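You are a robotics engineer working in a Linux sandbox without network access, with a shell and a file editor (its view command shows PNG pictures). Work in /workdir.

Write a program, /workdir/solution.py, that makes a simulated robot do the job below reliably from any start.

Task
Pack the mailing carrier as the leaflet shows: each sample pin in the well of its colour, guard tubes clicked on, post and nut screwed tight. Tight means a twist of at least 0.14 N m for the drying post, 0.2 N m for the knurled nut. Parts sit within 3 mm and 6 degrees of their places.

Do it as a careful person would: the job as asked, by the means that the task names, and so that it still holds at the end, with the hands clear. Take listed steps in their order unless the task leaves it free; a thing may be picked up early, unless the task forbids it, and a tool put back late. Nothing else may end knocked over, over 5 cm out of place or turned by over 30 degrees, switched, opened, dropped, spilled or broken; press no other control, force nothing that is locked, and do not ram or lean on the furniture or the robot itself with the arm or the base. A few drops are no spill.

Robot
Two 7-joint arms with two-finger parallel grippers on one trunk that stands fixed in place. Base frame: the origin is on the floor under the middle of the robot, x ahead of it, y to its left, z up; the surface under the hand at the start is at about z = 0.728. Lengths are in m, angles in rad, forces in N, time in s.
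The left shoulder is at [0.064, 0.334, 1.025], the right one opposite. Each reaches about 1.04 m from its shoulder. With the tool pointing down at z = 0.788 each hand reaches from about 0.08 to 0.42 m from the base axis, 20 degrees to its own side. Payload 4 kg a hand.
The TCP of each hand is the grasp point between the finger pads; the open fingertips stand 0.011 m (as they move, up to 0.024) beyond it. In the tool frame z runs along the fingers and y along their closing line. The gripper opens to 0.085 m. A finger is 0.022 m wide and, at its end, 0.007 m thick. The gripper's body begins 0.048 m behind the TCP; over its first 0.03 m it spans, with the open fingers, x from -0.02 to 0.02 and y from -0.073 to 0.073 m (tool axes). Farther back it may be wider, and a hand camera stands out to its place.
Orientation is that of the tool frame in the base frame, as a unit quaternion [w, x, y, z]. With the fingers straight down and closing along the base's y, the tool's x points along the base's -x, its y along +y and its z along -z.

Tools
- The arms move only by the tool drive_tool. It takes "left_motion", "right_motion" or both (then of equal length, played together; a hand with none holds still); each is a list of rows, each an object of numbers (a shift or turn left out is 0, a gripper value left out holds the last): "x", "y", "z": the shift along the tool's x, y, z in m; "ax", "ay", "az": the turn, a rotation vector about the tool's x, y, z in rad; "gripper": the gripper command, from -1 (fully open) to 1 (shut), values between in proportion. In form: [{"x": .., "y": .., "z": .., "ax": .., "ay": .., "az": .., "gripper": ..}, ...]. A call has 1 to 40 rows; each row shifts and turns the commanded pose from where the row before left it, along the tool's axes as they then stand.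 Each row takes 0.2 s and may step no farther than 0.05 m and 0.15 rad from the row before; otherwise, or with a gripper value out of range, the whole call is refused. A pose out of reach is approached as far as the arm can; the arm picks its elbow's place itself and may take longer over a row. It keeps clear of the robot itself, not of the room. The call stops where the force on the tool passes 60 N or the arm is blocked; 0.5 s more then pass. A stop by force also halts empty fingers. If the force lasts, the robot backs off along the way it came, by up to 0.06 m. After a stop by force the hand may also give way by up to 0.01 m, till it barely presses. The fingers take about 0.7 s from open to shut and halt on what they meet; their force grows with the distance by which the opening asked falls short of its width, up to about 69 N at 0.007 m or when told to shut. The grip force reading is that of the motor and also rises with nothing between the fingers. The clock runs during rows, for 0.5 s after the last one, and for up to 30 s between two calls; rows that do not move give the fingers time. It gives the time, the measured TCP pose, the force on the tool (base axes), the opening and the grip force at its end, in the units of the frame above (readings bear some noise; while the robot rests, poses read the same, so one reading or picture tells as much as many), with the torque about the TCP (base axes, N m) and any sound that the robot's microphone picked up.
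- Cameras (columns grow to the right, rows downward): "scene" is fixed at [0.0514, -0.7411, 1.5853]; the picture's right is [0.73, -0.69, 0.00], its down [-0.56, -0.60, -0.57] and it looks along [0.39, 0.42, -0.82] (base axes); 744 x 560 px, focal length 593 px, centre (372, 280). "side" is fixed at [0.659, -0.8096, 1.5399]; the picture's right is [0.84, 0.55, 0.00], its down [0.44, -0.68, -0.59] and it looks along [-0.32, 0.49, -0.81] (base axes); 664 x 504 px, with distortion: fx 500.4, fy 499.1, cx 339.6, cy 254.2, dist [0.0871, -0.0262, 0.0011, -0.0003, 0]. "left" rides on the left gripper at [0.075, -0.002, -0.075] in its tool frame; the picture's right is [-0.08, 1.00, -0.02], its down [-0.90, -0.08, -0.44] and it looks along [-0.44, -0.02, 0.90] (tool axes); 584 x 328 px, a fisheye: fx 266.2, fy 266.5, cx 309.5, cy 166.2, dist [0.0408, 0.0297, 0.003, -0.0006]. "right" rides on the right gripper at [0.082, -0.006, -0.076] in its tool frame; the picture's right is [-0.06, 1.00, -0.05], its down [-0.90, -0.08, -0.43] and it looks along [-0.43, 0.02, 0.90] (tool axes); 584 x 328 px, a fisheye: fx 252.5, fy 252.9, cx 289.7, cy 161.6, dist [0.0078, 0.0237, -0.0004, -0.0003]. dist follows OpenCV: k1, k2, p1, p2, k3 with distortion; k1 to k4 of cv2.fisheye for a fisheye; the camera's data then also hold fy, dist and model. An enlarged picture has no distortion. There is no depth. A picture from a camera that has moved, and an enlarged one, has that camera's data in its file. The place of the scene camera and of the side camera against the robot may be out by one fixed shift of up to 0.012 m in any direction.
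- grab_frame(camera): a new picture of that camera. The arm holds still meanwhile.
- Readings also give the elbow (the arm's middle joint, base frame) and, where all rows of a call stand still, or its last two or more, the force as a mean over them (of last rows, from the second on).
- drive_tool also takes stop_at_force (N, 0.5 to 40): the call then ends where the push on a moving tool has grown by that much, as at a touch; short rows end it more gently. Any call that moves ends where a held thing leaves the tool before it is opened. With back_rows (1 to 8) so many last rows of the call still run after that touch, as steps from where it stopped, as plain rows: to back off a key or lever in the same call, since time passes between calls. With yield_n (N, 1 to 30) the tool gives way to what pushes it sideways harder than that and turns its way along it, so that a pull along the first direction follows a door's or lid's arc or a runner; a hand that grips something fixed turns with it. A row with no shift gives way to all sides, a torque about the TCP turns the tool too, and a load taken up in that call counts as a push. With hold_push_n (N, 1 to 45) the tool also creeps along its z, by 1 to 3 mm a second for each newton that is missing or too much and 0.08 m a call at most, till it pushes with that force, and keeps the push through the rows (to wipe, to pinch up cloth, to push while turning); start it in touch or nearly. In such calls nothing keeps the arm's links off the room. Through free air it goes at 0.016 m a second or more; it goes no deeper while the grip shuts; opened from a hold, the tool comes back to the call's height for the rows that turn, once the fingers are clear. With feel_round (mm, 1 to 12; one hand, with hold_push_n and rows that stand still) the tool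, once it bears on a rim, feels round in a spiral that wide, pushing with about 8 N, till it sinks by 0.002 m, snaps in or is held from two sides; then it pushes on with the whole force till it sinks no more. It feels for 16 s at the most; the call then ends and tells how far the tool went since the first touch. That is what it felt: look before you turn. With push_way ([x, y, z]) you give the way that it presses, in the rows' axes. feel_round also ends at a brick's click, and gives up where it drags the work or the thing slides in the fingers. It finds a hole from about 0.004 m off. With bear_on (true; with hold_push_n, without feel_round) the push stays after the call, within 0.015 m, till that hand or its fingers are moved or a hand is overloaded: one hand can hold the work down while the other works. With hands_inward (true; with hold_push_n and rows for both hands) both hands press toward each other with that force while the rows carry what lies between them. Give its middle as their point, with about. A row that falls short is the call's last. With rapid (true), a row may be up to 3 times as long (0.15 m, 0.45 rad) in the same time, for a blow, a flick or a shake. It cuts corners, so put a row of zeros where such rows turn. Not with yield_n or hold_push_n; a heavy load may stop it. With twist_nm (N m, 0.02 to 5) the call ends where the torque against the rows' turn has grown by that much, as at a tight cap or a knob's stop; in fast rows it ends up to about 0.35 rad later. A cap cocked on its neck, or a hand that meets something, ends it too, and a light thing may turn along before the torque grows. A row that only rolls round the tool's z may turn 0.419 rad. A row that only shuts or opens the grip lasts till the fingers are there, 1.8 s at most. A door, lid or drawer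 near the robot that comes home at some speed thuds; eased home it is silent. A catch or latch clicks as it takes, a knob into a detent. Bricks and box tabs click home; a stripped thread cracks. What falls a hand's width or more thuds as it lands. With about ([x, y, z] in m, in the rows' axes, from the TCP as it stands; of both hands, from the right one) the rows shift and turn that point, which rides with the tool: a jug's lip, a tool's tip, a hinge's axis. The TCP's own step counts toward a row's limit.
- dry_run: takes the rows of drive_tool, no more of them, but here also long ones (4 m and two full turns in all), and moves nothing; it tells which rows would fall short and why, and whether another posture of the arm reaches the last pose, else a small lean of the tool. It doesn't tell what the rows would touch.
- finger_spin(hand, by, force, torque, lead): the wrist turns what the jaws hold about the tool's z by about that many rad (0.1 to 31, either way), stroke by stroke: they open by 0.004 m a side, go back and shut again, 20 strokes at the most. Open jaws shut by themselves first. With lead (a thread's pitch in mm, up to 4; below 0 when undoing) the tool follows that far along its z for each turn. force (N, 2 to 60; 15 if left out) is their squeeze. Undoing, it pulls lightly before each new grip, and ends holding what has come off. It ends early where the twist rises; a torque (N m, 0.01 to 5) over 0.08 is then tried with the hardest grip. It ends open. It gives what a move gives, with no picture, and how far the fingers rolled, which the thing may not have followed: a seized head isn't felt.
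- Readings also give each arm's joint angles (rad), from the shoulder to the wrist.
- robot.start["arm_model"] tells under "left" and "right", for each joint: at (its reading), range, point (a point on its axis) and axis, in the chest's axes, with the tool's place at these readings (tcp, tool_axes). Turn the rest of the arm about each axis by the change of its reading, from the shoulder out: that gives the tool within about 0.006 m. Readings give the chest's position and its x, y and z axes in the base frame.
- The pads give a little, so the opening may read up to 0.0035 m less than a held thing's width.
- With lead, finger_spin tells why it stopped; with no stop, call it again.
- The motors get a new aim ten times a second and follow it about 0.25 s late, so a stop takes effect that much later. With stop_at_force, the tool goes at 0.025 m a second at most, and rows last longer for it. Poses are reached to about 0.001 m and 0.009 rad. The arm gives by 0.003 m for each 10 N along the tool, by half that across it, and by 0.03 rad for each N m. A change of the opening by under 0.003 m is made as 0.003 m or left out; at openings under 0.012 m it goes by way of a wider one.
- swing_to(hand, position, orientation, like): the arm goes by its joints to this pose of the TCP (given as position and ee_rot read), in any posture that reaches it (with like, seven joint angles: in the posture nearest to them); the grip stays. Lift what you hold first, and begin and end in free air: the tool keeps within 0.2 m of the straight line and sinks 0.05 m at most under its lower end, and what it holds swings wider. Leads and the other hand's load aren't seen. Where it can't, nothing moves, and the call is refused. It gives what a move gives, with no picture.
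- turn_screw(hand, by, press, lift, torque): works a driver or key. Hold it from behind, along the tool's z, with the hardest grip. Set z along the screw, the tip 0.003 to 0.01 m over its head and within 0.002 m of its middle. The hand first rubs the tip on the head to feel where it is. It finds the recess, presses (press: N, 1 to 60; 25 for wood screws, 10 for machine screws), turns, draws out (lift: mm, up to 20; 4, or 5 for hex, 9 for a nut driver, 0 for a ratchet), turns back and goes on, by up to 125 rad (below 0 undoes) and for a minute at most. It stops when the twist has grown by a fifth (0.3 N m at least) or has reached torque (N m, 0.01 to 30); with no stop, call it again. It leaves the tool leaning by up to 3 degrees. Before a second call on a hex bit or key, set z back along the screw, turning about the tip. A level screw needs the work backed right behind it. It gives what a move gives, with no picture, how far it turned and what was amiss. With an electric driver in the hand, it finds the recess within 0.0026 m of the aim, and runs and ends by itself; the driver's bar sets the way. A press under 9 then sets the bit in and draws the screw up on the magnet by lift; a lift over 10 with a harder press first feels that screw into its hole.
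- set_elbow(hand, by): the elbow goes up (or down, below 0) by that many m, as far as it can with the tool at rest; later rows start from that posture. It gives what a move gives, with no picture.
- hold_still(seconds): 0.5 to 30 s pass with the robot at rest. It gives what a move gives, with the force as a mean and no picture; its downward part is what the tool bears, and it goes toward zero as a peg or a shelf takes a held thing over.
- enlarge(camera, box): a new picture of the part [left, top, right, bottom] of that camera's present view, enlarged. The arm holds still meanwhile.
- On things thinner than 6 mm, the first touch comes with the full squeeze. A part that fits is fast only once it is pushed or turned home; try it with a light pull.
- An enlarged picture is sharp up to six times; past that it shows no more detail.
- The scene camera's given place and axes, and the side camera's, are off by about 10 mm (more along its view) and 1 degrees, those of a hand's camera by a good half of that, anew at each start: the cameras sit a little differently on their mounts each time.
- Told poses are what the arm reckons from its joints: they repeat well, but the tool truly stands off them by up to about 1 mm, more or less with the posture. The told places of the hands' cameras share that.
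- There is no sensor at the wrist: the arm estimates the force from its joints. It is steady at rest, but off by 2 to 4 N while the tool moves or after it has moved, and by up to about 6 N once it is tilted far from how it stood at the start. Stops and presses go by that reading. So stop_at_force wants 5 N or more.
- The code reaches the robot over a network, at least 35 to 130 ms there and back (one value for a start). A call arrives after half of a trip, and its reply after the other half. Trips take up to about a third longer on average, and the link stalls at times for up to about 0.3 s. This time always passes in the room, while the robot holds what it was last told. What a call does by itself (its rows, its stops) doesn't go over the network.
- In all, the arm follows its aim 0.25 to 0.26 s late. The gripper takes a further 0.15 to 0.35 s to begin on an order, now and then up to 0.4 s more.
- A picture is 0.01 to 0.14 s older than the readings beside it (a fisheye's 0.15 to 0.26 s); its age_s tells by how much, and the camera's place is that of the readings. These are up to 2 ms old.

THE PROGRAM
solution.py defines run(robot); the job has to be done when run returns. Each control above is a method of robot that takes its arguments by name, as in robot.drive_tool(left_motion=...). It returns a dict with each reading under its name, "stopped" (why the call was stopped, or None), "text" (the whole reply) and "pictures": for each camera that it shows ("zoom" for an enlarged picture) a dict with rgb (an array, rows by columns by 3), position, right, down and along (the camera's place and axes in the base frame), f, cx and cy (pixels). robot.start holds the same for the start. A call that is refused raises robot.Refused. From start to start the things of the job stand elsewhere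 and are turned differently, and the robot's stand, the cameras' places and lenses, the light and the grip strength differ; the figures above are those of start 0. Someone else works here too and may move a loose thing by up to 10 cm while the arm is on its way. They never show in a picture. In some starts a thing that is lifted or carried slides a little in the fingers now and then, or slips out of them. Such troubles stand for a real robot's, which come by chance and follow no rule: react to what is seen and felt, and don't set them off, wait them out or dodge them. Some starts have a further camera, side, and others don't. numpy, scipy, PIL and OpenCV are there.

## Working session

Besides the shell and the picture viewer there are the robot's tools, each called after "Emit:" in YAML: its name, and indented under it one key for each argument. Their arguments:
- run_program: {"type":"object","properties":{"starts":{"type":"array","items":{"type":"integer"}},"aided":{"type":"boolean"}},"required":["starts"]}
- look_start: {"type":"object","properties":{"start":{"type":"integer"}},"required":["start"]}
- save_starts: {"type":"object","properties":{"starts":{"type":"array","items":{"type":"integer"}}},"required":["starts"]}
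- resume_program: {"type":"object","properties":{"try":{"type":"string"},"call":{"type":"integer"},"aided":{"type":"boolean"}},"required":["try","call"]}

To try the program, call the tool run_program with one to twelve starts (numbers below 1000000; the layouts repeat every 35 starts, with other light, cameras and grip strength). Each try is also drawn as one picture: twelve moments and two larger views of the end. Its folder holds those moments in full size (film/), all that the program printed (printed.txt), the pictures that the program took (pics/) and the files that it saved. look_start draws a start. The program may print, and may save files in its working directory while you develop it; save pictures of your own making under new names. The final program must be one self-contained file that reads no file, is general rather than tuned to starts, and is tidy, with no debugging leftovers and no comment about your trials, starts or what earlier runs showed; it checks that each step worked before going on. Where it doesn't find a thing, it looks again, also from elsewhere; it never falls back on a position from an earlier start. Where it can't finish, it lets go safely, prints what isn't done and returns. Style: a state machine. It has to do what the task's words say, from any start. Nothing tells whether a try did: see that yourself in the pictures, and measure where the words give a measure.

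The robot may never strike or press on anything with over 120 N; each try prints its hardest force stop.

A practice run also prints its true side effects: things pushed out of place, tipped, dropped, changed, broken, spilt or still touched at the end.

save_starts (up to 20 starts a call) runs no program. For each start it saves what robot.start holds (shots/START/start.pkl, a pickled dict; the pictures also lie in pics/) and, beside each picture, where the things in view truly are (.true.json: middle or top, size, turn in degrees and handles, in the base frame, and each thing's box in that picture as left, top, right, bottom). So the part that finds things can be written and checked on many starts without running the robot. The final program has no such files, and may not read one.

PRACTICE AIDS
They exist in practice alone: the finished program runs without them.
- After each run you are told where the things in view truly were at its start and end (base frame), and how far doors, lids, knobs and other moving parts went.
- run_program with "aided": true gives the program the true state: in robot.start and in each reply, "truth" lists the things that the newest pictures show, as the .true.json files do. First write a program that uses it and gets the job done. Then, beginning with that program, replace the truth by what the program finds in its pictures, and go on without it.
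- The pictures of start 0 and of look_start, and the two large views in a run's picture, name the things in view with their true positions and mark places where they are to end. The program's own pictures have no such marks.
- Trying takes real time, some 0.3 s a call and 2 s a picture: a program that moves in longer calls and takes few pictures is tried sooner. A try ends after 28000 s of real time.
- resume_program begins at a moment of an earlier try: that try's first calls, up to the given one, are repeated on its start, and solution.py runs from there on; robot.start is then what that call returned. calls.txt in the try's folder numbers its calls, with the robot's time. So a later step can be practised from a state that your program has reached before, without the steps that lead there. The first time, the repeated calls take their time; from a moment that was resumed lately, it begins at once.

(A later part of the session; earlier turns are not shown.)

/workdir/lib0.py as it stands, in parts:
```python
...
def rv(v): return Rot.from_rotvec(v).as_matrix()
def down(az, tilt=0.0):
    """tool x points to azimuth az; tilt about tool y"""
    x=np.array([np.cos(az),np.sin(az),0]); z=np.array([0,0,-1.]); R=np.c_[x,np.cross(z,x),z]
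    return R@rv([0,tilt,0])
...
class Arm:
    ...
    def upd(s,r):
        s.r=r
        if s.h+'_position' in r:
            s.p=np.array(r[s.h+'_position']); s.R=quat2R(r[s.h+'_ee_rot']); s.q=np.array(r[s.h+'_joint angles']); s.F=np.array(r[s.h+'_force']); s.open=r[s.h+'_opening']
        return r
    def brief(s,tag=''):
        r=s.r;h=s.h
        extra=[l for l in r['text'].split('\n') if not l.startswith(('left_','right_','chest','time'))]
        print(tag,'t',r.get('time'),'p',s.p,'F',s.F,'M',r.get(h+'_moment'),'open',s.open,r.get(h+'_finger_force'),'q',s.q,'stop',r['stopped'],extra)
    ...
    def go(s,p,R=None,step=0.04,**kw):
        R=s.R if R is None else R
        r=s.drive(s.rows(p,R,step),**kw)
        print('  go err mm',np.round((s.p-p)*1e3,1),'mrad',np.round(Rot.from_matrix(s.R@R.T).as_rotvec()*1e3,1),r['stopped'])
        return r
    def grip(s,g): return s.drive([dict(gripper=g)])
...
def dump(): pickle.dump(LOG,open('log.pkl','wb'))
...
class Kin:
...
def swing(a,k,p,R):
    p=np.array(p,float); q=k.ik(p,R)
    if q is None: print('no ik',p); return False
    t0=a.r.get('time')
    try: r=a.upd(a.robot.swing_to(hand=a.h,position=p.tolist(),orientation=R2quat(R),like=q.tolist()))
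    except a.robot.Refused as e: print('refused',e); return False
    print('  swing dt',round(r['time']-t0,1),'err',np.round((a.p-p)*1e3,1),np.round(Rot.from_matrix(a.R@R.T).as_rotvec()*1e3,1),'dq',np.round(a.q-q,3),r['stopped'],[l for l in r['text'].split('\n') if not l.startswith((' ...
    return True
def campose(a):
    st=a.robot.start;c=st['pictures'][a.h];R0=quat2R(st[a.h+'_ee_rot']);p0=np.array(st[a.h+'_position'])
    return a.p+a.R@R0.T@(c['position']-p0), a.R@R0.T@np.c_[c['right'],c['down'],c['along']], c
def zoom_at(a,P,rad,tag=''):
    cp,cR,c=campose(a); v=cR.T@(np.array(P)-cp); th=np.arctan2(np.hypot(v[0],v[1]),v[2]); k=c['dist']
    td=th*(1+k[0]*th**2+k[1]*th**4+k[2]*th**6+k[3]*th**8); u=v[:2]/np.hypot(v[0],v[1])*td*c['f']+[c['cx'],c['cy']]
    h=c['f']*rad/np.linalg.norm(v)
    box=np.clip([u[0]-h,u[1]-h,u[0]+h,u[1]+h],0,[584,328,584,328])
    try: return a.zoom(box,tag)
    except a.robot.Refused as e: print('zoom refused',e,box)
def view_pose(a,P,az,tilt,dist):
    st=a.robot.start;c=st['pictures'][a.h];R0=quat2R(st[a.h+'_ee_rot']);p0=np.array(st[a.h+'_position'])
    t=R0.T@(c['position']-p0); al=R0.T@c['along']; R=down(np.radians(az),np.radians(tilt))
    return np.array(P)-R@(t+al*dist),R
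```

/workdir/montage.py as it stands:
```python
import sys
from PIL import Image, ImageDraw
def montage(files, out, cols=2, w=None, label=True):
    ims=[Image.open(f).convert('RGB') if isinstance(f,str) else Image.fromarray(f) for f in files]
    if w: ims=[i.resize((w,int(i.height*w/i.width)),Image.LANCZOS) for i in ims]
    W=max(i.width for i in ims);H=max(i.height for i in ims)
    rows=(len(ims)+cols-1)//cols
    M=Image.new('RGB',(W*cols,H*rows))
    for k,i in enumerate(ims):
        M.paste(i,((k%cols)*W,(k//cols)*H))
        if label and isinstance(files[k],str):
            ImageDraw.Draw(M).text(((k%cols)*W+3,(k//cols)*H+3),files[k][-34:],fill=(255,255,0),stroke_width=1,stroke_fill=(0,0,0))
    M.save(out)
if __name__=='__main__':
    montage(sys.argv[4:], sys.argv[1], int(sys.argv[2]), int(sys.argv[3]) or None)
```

View /workdir/tmp/m.png

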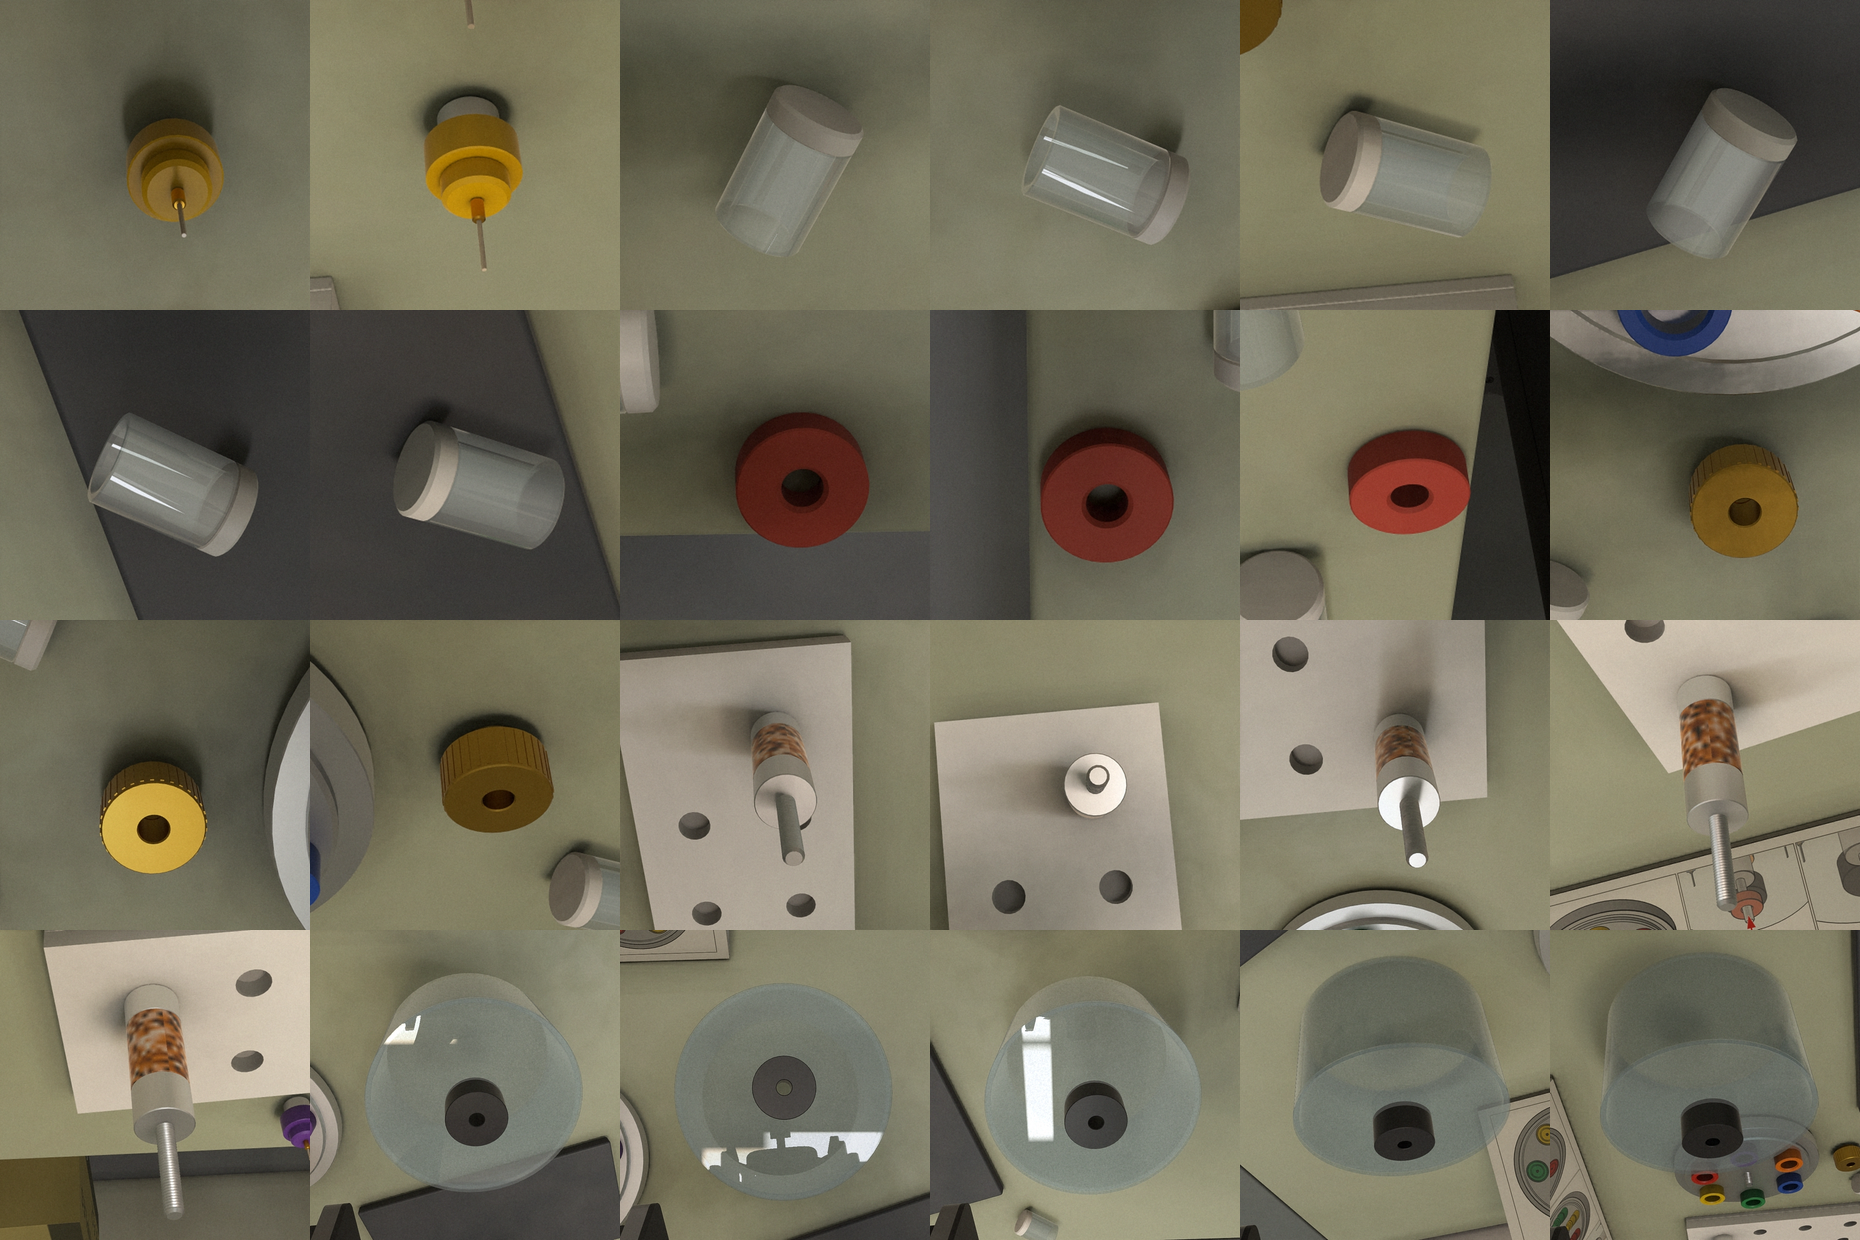

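```bash
cd /workdir
cat > meas.py <<'EOF'
from lib0 import *
import cv2
from scipy.optimize import least_squares
from montage import montage
np.set_printoptions(precision=3,suppress=True,linewidth=200)
class V:
    def __init__(s,c):
        s.rgb=c['rgb']; s.p0=np.array(c['position']); s.R0=Rot.from_matrix(np.c_[c['right'],c['down'],c['along']]).as_matrix(); s.f=c['f']; s.c=np.array([c['cx'],c['cy']])-0.5
        s.im=cv2.GaussianBlur(s.rgb.astype(np.float32),(0,0),0.7); s.set(np.zeros(6))
    def set(s,d): s.p=s.p0+s.R0@d[:3]*1e-3; s.R=s.R0@rv(d[3:6]*1e-3)
    def proj(s,X):
        v=(X-s.p)@s.R; return v[...,:2]/v[...,2:]*s.f+s.c
    def back(s,u,z):
        d=np.r_[(np.array(u)-s.c)/s.f,1]@s.R.T; return s.p+d*(z-s.p[2])/d[2]
    def edge(s,u,n,w,strong=False):
        t=np.arange(-w-1,w+1.01,0.5); P=(u[:,None]+n[:,None]*t[:,None]).astype(np.float32)
        I=cv2.remap(s.im,P[...,0],P[...,1],cv2.INTER_LINEAR,borderMode=cv2.BORDER_REPLICATE)
        g=np.linalg.norm(I[:,2:]-I[:,:-2],axis=2); t=t[1:-1]
        pk=(g[:,1:-1]>g[:,2:])&(g[:,1:-1]>=g[:,:-2])&(g[:,1:-1]>3)
        k=np.argmax(np.where(pk,g[:,1:-1] if strong else 100-np.abs(t[1:-1]),-1),axis=1)+1; i=np.arange(len(u))
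        a,b,c=g[i,k-1],g[i,k],g[i,k+1]
        return t[k]+0.25*(a-c)/np.minimum(a-2*b+c,-1e-6), pk.any(1)&(u>3).all(1)&(u<np.array(s.rgb.shape[1::-1])-3).all(1)
def circ(c,r,th): return np.array(c)+r*np.c_[np.cos(th),np.sin(th),0*th]
def calib(views,B):
    th=np.linspace(0,2*np.pi,60,endpoint=False)
    hues=dict(red=2,yellow=23,green=65,blue=112,orange=11,purple=140)
    obs=[]
    for v in views:
        hsv=cv2.cvtColor(v.rgb,cv2.COLOR_RGB2HSV).astype(int)
        for k,h in enumerate(hues.values()):
            m=((np.abs((hsv[...,0]-h+90)%180-90)<(4.5 if h<30 else 14))&(hsv[...,1]>90)).astype(np.uint8)
            n,lab,st,ce=cv2.connectedComponentsWithStats(m)
            c=[(st[i,4],st[i,:2]+st[i,2:4]/2) for i in range(1,n) if np.linalg.norm(v.back(ce[i],B[2])-B)<0.06]
            obs.append((v,k,max(c,key=lambda t:t[0])[1]))
    def well(x,k): a=x[9]*1e-3+k*np.pi/3; return B+x[6:9]*1e-3+x[10]*1e-3*np.array([np.cos(a),np.sin(a),0])
    d=obs[0][0].back(obs[0][2],B[2])-obs[3][0].back(obs[3][2],B[2])
    x=np.r_[np.zeros(9),1e3*np.arctan2(d[1],d[0]),44,12.5,8.7]
    def res(x):
        for v in views: v.set(x)
        return np.r_[np.concatenate([v.proj(well(x,k)-[0,0,0.005])-u for v,k,u in obs]),x[:6]*0.1]
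    x[:11]=least_squares(res,x[:11],loss='soft_l1').x; print(x,np.std(res(x)))
    for w in (4,3,2,1.5,1):
        for v in views: v.set(x)
        def pts(x,dth=0): return np.concatenate([circ(well(x,k),r*1e-3,th+dth) for k in range(6) for r in x[11:13]])
        M=[]
        for v in views:
            u=v.proj(pts(x)); t=v.proj(pts(x,1e-3))-u; n=np.c_[-t[:,1],t[:,0]]/np.linalg.norm(t,axis=1)[:,None]
            o,ok=v.edge(u,n,w+1); M.append((v,u+n*o[:,None],n,ok))
        def res(x):
            for v in views: v.set(x)
            X=pts(x); return np.concatenate([((v.proj(X)-u)*n).sum(1)[ok] for v,u,n,ok in M])
        x=least_squares(res,x,loss='cauchy',f_scale=w/3).x; print(x,np.median(np.abs(res(x))))
    for v,u,n,ok in M:
        r=least_squares(lambda d:((v.proj(pts(x)+d*1e-3)-u)*n).sum(1)[ok],np.zeros(3),loss='cauchy',f_scale=0.3); print('view shift',r.x,np.median(np.abs(r.fun)))
    return x
def evidence(views,cs,rr,zz,half=False):
    th=np.linspace(0,2*np.pi,90,endpoint=False); out=[]
    for v,c in zip(views,cs):
        if half: th=np.arctan2(*(v.p-c)[1::-1])+np.linspace(-1.4,1.4,60)
        gx=cv2.Sobel(v.im,-1,1,0)/8; gy=cv2.Sobel(v.im,-1,0,1)/8; E=[]
        for z in zz:
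            X=c+np.stack([rr[:,None]*np.cos(th),rr[:,None]*np.sin(th),z+0*rr[:,None]*th],-1)*1e-3
            u=v.proj(X); t=v.proj(X+1e-5*np.stack([-np.sin(th),np.cos(th),0*th],-1))-u; t/=np.linalg.norm(t,axis=2)[...,None]; u=u.astype(np.float32)
            g=cv2.remap(gx,u[...,0],u[...,1],1)*-t[...,1:]+cv2.remap(gy,u[...,0],u[...,1],1)*t[...,:1]
            E.append(np.sqrt(np.linalg.norm(g,axis=2)).mean(1))
        out.append(E)
    return np.array(out)
def peaks(E,rr,zz,n=14):
    from scipy.ndimage import maximum_filter
    m=(E==maximum_filter(E,5)); P=sorted([(E[i,j],rr[j],zz[i]) for i,j in zip(*np.nonzero(m))],reverse=True)[:n]
    print([(round(r,2),round(z,2),round(e,1)) for e,r,z in np.array(P).tolist()])
if __name__=='__main__':
    L=pickle.load(open('runs/004_start0/log.pkl','rb'))
    views=[V(l[4]['pictures']['zoom']) for l in L if l[0]=='base']
    B=np.array([0.508,-0.238,0.758]); x=calib(views,B); np.save('tmp/cal0.npy',x)
    c=B+x[6:9]*1e-3; print(c*1e3)
    rr=np.arange(50,75,0.1);zz=np.arange(-35,5,0.1); E=evidence(views,[c]*9,rr,zz,True); peaks(E.mean(0),rr,zz)
    rr=np.arange(1,6,0.1);zz=np.arange(-15,8,0.1); E=evidence(views,[c]*9,rr,zz); peaks(E.mean(0),rr,zz,5)
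    rr=np.arange(5,15,0.05);zz=np.arange(-14,3,0.05)
    for half in (0,1):
        E=sum(evidence(views,[c+x[10]*1e-3*np.array([np.cos(a),np.sin(a),0])]*9,rr,zz,half) for a in x[9]*1e-3+np.arange(6)*np.pi/3); peaks(E.mean(0)/6,rr,zz,8)
EOF
python3 meas.py
```

```text
[  -2.628   -4.018   -4.796    8.015   -6.193    7.702    1.19    -0.485   -0.688 -218.715   45.791   12.5      8.7  ] 2.0518499508130774
[  -2.48    -4.422   -5.857    6.198   -6.023   12.777    1.214   -0.538   -0.682 -223.67    45.682   12.635    8.806] 0.6828976233755955
[  -2.372   -4.427   -5.968    5.905   -6.159   10.993    1.233   -0.54    -0.604 -221.627   45.567   12.662    8.916] 0.4955901809651697
[  -2.321   -4.365   -6.116    6.003   -6.286    9.485    1.248   -0.532   -0.58  -219.917   45.542   12.687    8.952] 0.4563881435261728
[  -2.278   -4.341   -6.243    6.047   -6.425    8.956    1.254   -0.525   -0.573 -219.376   45.55    12.711    8.961] 0.4373154713211628
[  -2.197   -4.321   -6.297    6.095   -6.7      8.104    1.259   -0.514   -0.579 -218.491   45.551   12.732    8.965] 0.4238971847391793
view shift [ 0.022 -0.262  0.096] 0.25201066689486884
view shift [-0.205  0.046  0.051] 0.2545863738378269
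view shift [ 0.058  0.049 -0.036] 0.2546742961825292
view shift [ 0.103  0.149 -0.317] 0.27075385165903876
view shift [-0.018  0.113  0.182] 0.2894132059053541
view shift [0.054 0.085 0.334] 0.14858864233594327
view shift [-0.056 -0.045 -0.146] 0.14474608944304157
view shift [-0.176  0.167 -0.055] 0.47850187543391165
view shift [ 0.001 -0.048 -0.027] 0.1750080958080253
[ 509.259 -238.514  757.421]
[(70.8, -15.2, 6.3), (60.3, -10.3, 5.8), (61.7, -11.9, 5.5), (60.8, -6.9, 4.9), (61.3, -16.3, 4.5), (61.1, -14.9, 4.2), (60.1, -3.1, 3.7), (60.0, -2.6, 3.7), (71.8, -20.6, 3.5), (59.5, -5.6, 3.3), (59.4, 0.7, 3.3), (59.4, -4.9, 3.3), (59.3, 1.3, 3.3), (59.1, 2.4, 3.3)]
[(2.8, 2.8, 6.1), (3.8, 1.3, 4.9), (4.0, -9.4, 4.6), (3.9, -1.2, 4.5), (4.0, -4.0, 4.2)]
[(12.8, -0.25, 5.6), (7.85, -1.1, 5.1), (12.9, -9.7, 4.0), (7.6, -9.4, 4.0), (8.95, 0.25, 3.8), (9.7, -4.8, 2.2), (11.0, -9.65, 1.8)]
[(7.85, -1.05, 6.4), (7.8, -1.2, 6.4), (12.8, -10.0, 6.0), (12.95, 0.2, 4.4), (9.0, 1.25, 4.1), (10.7, -0.15, 1.0), (9.95, -0.7, 1.0)]
```

```bash
cd /workdir; cat > truth.py <<'EOF'
import json,glob,sys
def truth(s):
    seen={}
    for f in glob.glob(f'shots/{s}/pics/*.true.json'):
        for t in json.load(open(f))['things']: seen[(t['name'],tuple(t['centre']))]=t
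    return sorted(seen.values(),key=lambda t:t['name'][::-1])
if __name__=='__main__':
    for t in truth(sys.argv[1]): print(t['name'],t['centre'],t['yaw'],t['tilt'],t['foot_top_z'])
EOF
python3 truth.py 4; python3 - <<'EOF'
from truth import truth
from meas import *
for s in range(12):
    T=truth(s); f=lambda n:[t for t in T if n in t['name']]
    d=lambda t:(round(np.hypot(t['centre'][0]-.06,t['centre'][1]-.33),2).item(),round(np.hypot(t['centre'][0]-.06,t['centre'][1]+.33),2).item())
    print(s,'base',f('base')[0]['centre'],d(f('base')[0]),'post',d(f('post')[0]),'cover',d(f('cover')[0]),'far pin',max(map(d,f('pin')),key=min),'far tube',max(map(d,f('tube')),key=min),'near',min(min(d(t)) for t in T))
st=pickle.load(open('shots/4/start.pkl','rb')); print(V(st['pictures']['scene']).back([1075-744,928-560],0.745))
EOF
```

```text
guard tube [0.754, -0.04, 0.745] -151.0 90 [0.734, 0.756]
guard tube [0.65, -0.187, 0.756] 48.0 90 [0.745, 0.767]
guard tube [0.752, -0.292, 0.756] 174.0 90 [0.745, 0.767]
guard tube [0.396, -0.142, 0.745] -162.0 90 [0.734, 0.756]
guard tube [0.559, -0.199, 0.745] 20.0 90 [0.734, 0.756]
guard tube [0.624, -0.369, 0.745] -68.0 90 [0.734, 0.756]
carrier base [0.563, -0.004, 0.75] -53.0 0 [0.734, 0.767]
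red sample pin [0.459, 0.224, 0.756] 89.0 0 [0.734, 0.779]
orange sample pin [0.47, -0.098, 0.756] 46.0 0 [0.734, 0.779]
purple sample pin [0.588, 0.199, 0.756] -159.0 0 [0.734, 0.779]
blue sample pin [0.298, 0.001, 0.756] -92.0 0 [0.734, 0.779]
green sample pin [0.685, 0.076, 0.756] -18.0 0 [0.734, 0.779]
yellow sample pin [0.528, -0.15, 0.756] 145.0 0 [0.734, 0.779]
sealing washer [0.372, -0.016, 0.738] -38.0 0 [0.734, 0.742]
carrier cover [0.836, -0.184, 0.781] -169.0 0 [0.734, 0.828]
drying post [0.531, 0.143, 0.804] -120.0 0 [0.749, 0.859]
0 base [0.508, -0.238, 0.744] (0.72, 0.46) post (0.6, 0.52) cover (0.9, 0.52) far pin (0.46, 0.49) far tube (1.06, 0.55) near 0.25
1 base [0.604, -0.101, 0.756] (0.69, 0.59) post (0.51, 0.61) cover (0.98, 0.79) far pin (0.69, 0.7) far tube (0.87, 0.72) near 0.36
2 base [0.657, -0.017, 0.752] (0.69, 0.67) post (0.54, 0.68) cover (0.85, 0.75) far pin (0.8, 0.8) far tube (0.79, 0.63) near 0.41
3 base [0.595, 0.075, 0.74] (0.59, 0.67) post (0.47, 0.71) cover (0.8, 0.76) far pin (0.59, 0.77) far tube (0.91, 0.83) near 0.34
4 base [0.563, -0.004, 0.75] (0.6, 0.6) post (0.51, 0.67) cover (0.93, 0.79) far pin (0.67, 0.75) far tube (0.79, 0.75) near 0.39
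5 base [0.623, -0.06, 0.737] (0.68, 0.62) post (0.53, 0.58) cover (0.9, 0.74) far pin (0.67, 0.5) far tube (0.95, 0.67) near 0.37
6 base [0.664, 0.049, 0.754] (0.67, 0.71) post (0.49, 0.74) cover (0.94, 0.88) far pin (0.72, 0.85) far tube (0.85, 0.88) near 0.36
7 base [0.615, 0.014, 0.741] (0.64, 0.65) post (0.53, 0.73) cover (0.85, 0.76) far pin (0.74, 0.77) far tube (0.91, 0.59) near 0.34
8 base [0.66, -0.087, 0.754] (0.73, 0.65) post (0.56, 0.54) cover (0.97, 0.74) far pin (0.85, 0.7) far tube (0.86, 0.75) near 0.39
9 base [0.634, 0.207, 0.742] (0.59, 0.79) post (0.43, 0.77) cover (0.81, 0.82) far pin (0.71, 0.84) far tube (0.92, 0.7) near 0.29
10 base [0.492, -0.029, 0.745] (0.56, 0.53) post (0.51, 0.68) cover (0.78, 0.5) far pin (0.54, 0.77) far tube (0.43, 0.43) near 0.17
11 base [0.606, -0.019, 0.75] (0.65, 0.63) post (0.51, 0.7) cover (0.94, 0.81) far pin (0.73, 0.77) far tube (0.86, 0.64) near 0.39
[ 0.506 -0.202  0.745]
```

```bash
cd /workdir; cat lib0.py - > solution.py <<'EOF'
def G(w): return float(np.clip(1-2*w/0.085,-1,1))
def run(robot):
    np.set_printoptions(precision=4,suppress=True,linewidth=200)
    a=Arm(robot,'right'); k=Kin(robot.start,'right'); l=Arm(robot,'left'); kl=Kin(robot.start,'left')
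    B=np.array([0.563,-0.004,0.76]); T=0.734
    swing(a,k,[0.35,-0.45,1.05],down(0))
    for az,tilt,d in ((110,0,0.24),(40,0,0.24),(-30,0,0.25),(-30,25,0.3),(-110,0,0.25),(-170,-15,0.26)):
        if swing(l,kl,*view_pose(l,B,az,tilt,d)): zoom_at(l,B,0.07,'lbase')
    swing(l,kl,[0.35,0.45,1.05],down(0))
    for az,tilt,d in ((-110,0,0.24),(-40,0,0.24),(30,0,0.25),(30,25,0.3),(110,0,0.25),(170,-15,0.26)):
        if swing(a,k,*view_pose(a,B,az,tilt,d)): zoom_at(a,B,0.07,'rbase')
    S=np.array([0.45,-0.12,0.98])
    swing(a,k,S+[0,0,0.02],down(np.pi/2))
    swing(l,kl,*view_pose(l,S+[0,0,0.09],90,-64,0.36))
    for az in (90,0):
        a.go(S+[0,0,0.02],down(np.radians(az)))
        for w in ((0.085,0.05,0.035,0.022,0.0) if az==90 else (0.035,)):
            a.grip(G(w)); 
            zoom_at(l,S+[0,0,0.06],0.085,('hand',az,w,a.p,a.R))
        zoom_at(l,S+[0,0,0.12],0.16,('hand',az,w,a.p,a.R))
    swing(l,kl,*view_pose(l,S,90,-64,0.26))
    for name,P,az,w in (('pin',[0.47,-0.098,T+0.023+0.012],90,0.021),('tube',[0.396,-0.142,T+0.023+0.005],108,0.020),('washer',[0.372,-0.016,T+0.023+0.003],90,0.024),('nut',[0.506,-0.202,T+0.023+0.008],90,0.024),('post',[0.531,0.143,0.749+0.023+0.058],90,0.021)):
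        P=np.array(P)
        if name in('washer','post'): swing(l,kl,[0.35,0.45,1.05],down(1.5))
        a.grip(G(0.05)); a.go([P[0],P[1],0.95],down(np.radians(az))); a.go(P+[0,0,0.02]); a.go(P,stop_at_force=8); a.brief()
        zoom_at(a,a.p-[0,0,0.02],0.035,'pre'+name)
        a.grip(G(w)); a.brief(name)
        a.go([P[0],P[1],0.95]); a.go(S+[0,0,0.05 if name=='post' else 0.02],down(np.pi/2)); a.brief()
        if name in('washer','post'): swing(l,kl,*view_pose(l,S,90,-64,0.26))
        zoom_at(a,a.p-[0,0,0.02],0.035,'in'+name)
        zoom_at(l,S,0.06 if name=='post' else 0.035,('held',name,a.p,a.R))
        a.go(a.p,down(0)); zoom_at(l,S,0.06 if name=='post' else 0.035,('held',name,a.p,a.R))
        a.go(S+[0,-0.02,0.02],down(np.pi/2,1.0)); zoom_at(l,S,0.06 if name=='post' else 0.035,('held',name,a.p,a.R))
        if name in('washer','post'): swing(l,kl,[0.35,0.45,1.05],down(1.5))
        a.go([P[0],P[1],0.95],down(np.radians(az))); a.go(P+[0,0,0.02]); a.go(P,stop_at_force=8); a.grip(G(0.04)); a.go([P[0],P[1],0.95])
    # finger tips on the table
    a.go([0.42,-0.07,0.9],down(0.5))
    for w in (0.035,0.022,0.0):
        a.grip(G(w)); a.go([0.42,-0.07,T+0.03]); a.go([0.42,-0.07,T+0.015],step=0.001,stop_at_force=8); a.brief(str(w)); a.go(a.p+[0,0,0.01]); a.brief()
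    dump()
EOF
```

```text
(no output)
```

Emit:
run_program:
  starts: [4]
  aided: true

```text
start 4: the program ran to its end; ended at 286 s after 159 calls; force stops 0; side effects: none; picture: runs/005_start4/film.png
truly, at the start (base frame, m): carrier base middle [0.563, -0.004, 0.75], turned -53.0 degrees; red sample pin middle [0.459, 0.224, 0.756], turned 89.0 degrees; yellow sample pin middle [0.528, -0.15, 0.756], turned 145.0 degrees; green sample pin middle [0.685, 0.076, 0.756], turned -18.0 degrees; blue sample pin middle [0.298, 0.001, 0.756], turned -92.0 degrees; orange sample pin middle [0.47, -0.098, 0.756], turned 46.0 degrees; purple sample pin middle [0.588, 0.199, 0.756], turned -159.0 degrees; carrier cover middle [0.836, -0.184, 0.781], turned -169.0 degrees; sealing washer middle [0.372, -0.016, 0.738], turned -38.0 degrees; guard tube middle [0.754, -0.04, 0.745], turned -151.0 degrees; guard tube middle [0.65, -0.187, 0.756], turned 48.0 degrees; guard tube middle [0.752, -0.292, 0.756], turned 174.0 degrees; guard tube middle [0.396, -0.142, 0.745], turned -162.0 degrees; guard tube middle [0.559, -0.199, 0.745], turned 20.0 degrees; guard tube middle [0.624, -0.369, 0.745], turned -68.0 degrees; drying post middle [0.531, 0.143, 0.804], turned -120.0 degrees
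truly, at the end (base frame, m): carrier base middle [0.563, -0.004, 0.75], turned -53.0 degrees; red sample pin middle [0.459, 0.224, 0.756], turned 89.0 degrees; yellow sample pin middle [0.528, -0.15, 0.756], turned 145.0 degrees; green sample pin middle [0.685, 0.076, 0.756], turned -18.0 degrees; blue sample pin middle [0.298, 0.001, 0.756], turned -92.0 degrees; orange sample pin middle [0.469, -0.098, 0.756], turned 45.0 degrees; purple sample pin middle [0.588, 0.199, 0.756], turned -159.0 degrees; carrier cover middle [0.836, -0.184, 0.781], turned -169.0 degrees; sealing washer middle [0.372, -0.016, 0.738], turned -36.0 degrees; guard tube middle [0.754, -0.04, 0.745], turned -151.0 degrees; guard tube middle [0.65, -0.187, 0.756], turned 48.0 degrees; guard tube middle [0.752, -0.292, 0.756], turned 174.0 degrees; guard tube middle [0.396, -0.144, 0.745], turned -72.0 degrees; guard tube middle [0.559, -0.199, 0.745], turned 20.0 degrees; guard tube middle [0.624, -0.369, 0.745], turned -68.0 degrees; drying post middle [0.531, 0.143, 0.804], turned -115.0 degrees
 the row's line, as far along as the tool got"]
  go err mm [-0.2 -0.1  0.2] mrad [ 0.5 -1.9  0. ] None
 t 273.4 p [ 0.4198 -0.0704  0.767 ] F [ 0.7 -0.6 -0.6] M [0.13, -0.1, -0.07] open 0.0356 0.0 q [ 0.543  0.723 -0.117  1.861  0.143  0.565 -0.253] stop None ["right joints allow a turn about the tool's z of: [3.84, -4.189]"]
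  go err mm [ 0.9  0.2 -0.4] mrad [0. 0. 0.] None
  go err mm [-0.1 -0.1  8.9] mrad [0. 0. 0.] stopped in row 12 (right hand): the force on the tool changed by as much as was asked; the commanded pose now lies on the row's line, as far along as the tool got
0.022 t 278.6 p [ 0.4199 -0.0701  0.7579] F [ 0.4 -1.3 -0.2] M [0.32, -0.04, -0.11] open 0.0224 0.0 q [ 0.546  0.742 -0.113  1.862  0.147  0.545 -0.257] stop stopped in row 12 (right hand): the force on the tool changed by as much as was asked; the commanded pose now lies on the row's line, as far along as the tool got ["right joints allow a turn about the tool's z of: [3.84, -4.189]", "stopped in row 12 (right hand): the force on the tool changed by as much as was asked; the commanded pose now lies on the row's line, as far along as the tool got"]
  go err mm [ 0.  -0.1 -0.6] mrad [ 0.5 -1.9  0. ] None
 t 279.4 p [ 0.4199 -0.0702  0.7673] F [ 1.4 -2.1 -0.4] M [0.36, 0.06, -0.02] open 0.0224 0.0 q [ 0.543  0.721 -0.117  1.861  0.143  0.567 -0.253] stop None ["right joints allow a turn about the tool's z of: [3.84, -4.189]"]
  go err mm [0.5 0.  0.1] mrad [0. 0. 0.] None
  go err mm [ 0.2 -0.2  8.7] mrad [0. 0. 0.] stopped in row 13 (right hand): the force on the tool changed by as much as was asked; the commanded pose now lies on the row's line, as far along as the tool got
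0.0 t 284.7 p [ 0.4202 -0.0702  0.7577] F [ 0.3 -1.4  1.7] M [0.1, 0.03, 0.21] open 0.0 29.7 q [ 0.546  0.742 -0.112  1.862  0.145  0.546 -0.255] stop stopped in row 13 (right hand): the force on the tool changed by as much as was asked; the commanded pose now lies on the row's line, as far along as the tool got ["right joints allow a turn about the tool's z of: [3.84, -4.189]", "stopped in row 13 (right hand): the force on the tool changed by as much as was asked; the commanded pose now lies on the row's line, as far along as the tool got"]
  go err mm [-0.1  0.2 -0.5] mrad [0. 0. 0.] None
 t 285.5 p [ 0.4201 -0.07    0.7672] F [-0.5  0.  -0.6] M [-0.06, -0.16, 0.02] open 0.0 29.8 q [ 0.543  0.723 -0.117  1.859  0.143  0.567 -0.253] stop None ["right joints allow a turn about the tool's z of: [3.84, -4.189]"]
```

```bash
cd /workdir; grep -v "^  " runs/005_start4/printed.txt | sed -e 's/ q \[.*\] stop/ stop/' | cut -c1-140 | head -20; python3 - <<'EOF'
import pickle
from montage import montage
L=pickle.load(open('runs/005_start4/log.pkl','rb'))
print([(i,l[0] if isinstance(l[0],str) else l[0][:2]) for i,l in enumerate(L)])
montage([l[4]['pictures']['zoom']['rgb'] for l in L if l[0][0]=='hand'],'tmp/m.png',4,400)
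montage([l[4]['pictures']['zoom']['rgb'] for l in L[-25:]],'tmp/m2.png',5,330)
EOF
```

```text
 t 106.4 p [ 0.4694 -0.0981  0.769 ] F [ 0.8 -1.1 -0.7] M [0.22, -0.11, 0.01] open 0.0499 0.1 stop None ["right joints allow a turn about th
pin t 107.7 p [ 0.4695 -0.0981  0.7688] F [ 0.6 -1.2 -0.7] M [0.23, -0.11, 0.02] open 0.022 2.6 stop None ["right joints allow a turn about 
 t 110.5 p [ 0.4491 -0.1205  0.9999] F [-0.6 -1.3  0.5] M [0.08, -0.2, -0.02] open 0.022 2.6 stop None ["right joints allow a turn about the
 t 133.4 p [ 0.3963 -0.1429  0.7618] F [ 0.1 -0.7  0.2] M [-0.01, -0.22, 0.01] open 0.0495 0.0 stop None ["right joints allow a turn about t
tube t 134.7 p [ 0.3961 -0.1429  0.7619] F [ 0.2 -0.7  0.4] M [0.0, -0.21, 0.0] open 0.0341 37.3 stop None ["right joints allow a turn about
 t 137.6 p [ 0.4503 -0.1206  0.9983] F [ 1.  -1.2 -0.1] M [0.22, -0.01, 0.03] open 0.0341 36.7 stop None ["right joints allow a turn about t
 t 164.1 p [ 0.3724 -0.0157  0.76  ] F [ 0.5 -0.7  0.9] M [0.07, -0.07, 0.0] open 0.0499 0.0 stop None ["right joints allow a turn about the
washer t 165.7 p [ 0.3723 -0.0158  0.7597] F [-0.2 -1.1  1.2] M [0.1, -0.1, 0.0] open 0.0249 14.0 stop None ["right joints allow a turn abou
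 t 170.2 p [ 0.4498 -0.1191  0.999 ] F [-0.1 -1.9  0. ] M [0.26, -0.16, 0.02] open 0.0253 4.9 stop None ["right joints allow a turn about th
 t 203.9 p [ 0.5063 -0.2024  0.7727] F [ 0.9 -1.2  1.6] M [0.05, 0.11, -0.07] open 0.0499 0.9 stop stopped in row 1 (right hand): the force 
nut t 205.4 p [ 0.506  -0.2021  0.7752] F [-0.3 -0.8  5.3] M [0.04, 0.11, -0.11] open 0.0244 1.3 stop None ["right joints allow a turn about
 t 208.5 p [ 0.4497 -0.1201  1.0003] F [ 0.2 -1.1  0.2] M [0.19, -0.16, -0.05] open 0.024 0.0 stop None ["right joints allow a turn about th
zoom refused the box must be [left, top, right, bottom] [348.1961 328.     377.2951 328.    ]
zoom refused the box must be [left, top, right, bottom] [348.1961 328.     377.2951 328.    ]
zoom refused the box must be [left, top, right, bottom] [348.1961 328.     377.2951 328.    ]
 t 235.0 p [0.5313 0.1425 0.8305] F [-0.1 -0.4  1.6] M [0.02, -0.21, 0.04] open 0.0499 0.1 stop None ["right joints allow a turn about the t
post t 236.3 p [0.5311 0.1426 0.8305] F [-0.1 -0.2  1.5] M [0.01, -0.2, 0.04] open 0.0244 17.2 stop None ["right joints allow a turn about t
 t 239.9 p [ 0.448  -0.1196  1.0295] F [ 0.8 -1.5 -0.1] M [0.27, -0.01, 0.04] open 0.0244 16.8 stop None ["right joints allow a turn about t
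0.035 t 272.6 p [ 0.42   -0.0703  0.7568] F [ 0.5 -0.7 -0.3] M [0.14, 0.0, 0.09] open 0.0356 0.0 stop stopped in row 12 (right hand): the fo
 t 273.4 p [ 0.4198 -0.0704  0.767 ] F [ 0.7 -0.6 -0.6] M [0.13, -0.1, -0.07] open 0.0356 0.0 stop None ["right joints allow a turn about th
[(0, 'lbase'), (1, 'lbase'), (2, 'lbase'), (3, 'lbase'), (4, 'lbase'), (5, 'lbase'), (6, 'rbase'), (7, 'rbase'), (8, 'rbase'), (9, 'rbase'), (10, 'rbase'), (11, 'rbase'), (12, ('hand', 90)), (13, ('hand', 90)), (14, ('hand', 90)), (15, ('hand', 90)), (16, ('hand', 90)), (17, ('hand', 90)), (18, ('hand', 0)), (19, ('hand', 0)), (20, 'prepin'), (21, 'inpin'), (22, ('held', 'pin')), (23, ('held', 'pin')), (24, ('held', 'pin')), (25, 'pretube'), (26, 'intube'), (27, ('held', 'tube')), (28, ('held', 'tube')), (29, ('held', 'tube')), (30, 'prewasher'), (31, 'inwasher'), (32, ('held', 'washer')), (33, ('held', 'washer')), (34, ('held', 'washer')), (35, 'prenut'), (36, 'innut'), (37, 'prepost'), (38, 'inpost'), (39, ('held', 'post')), (40, ('held', 'post')), (41, ('held', 'post'))]
```

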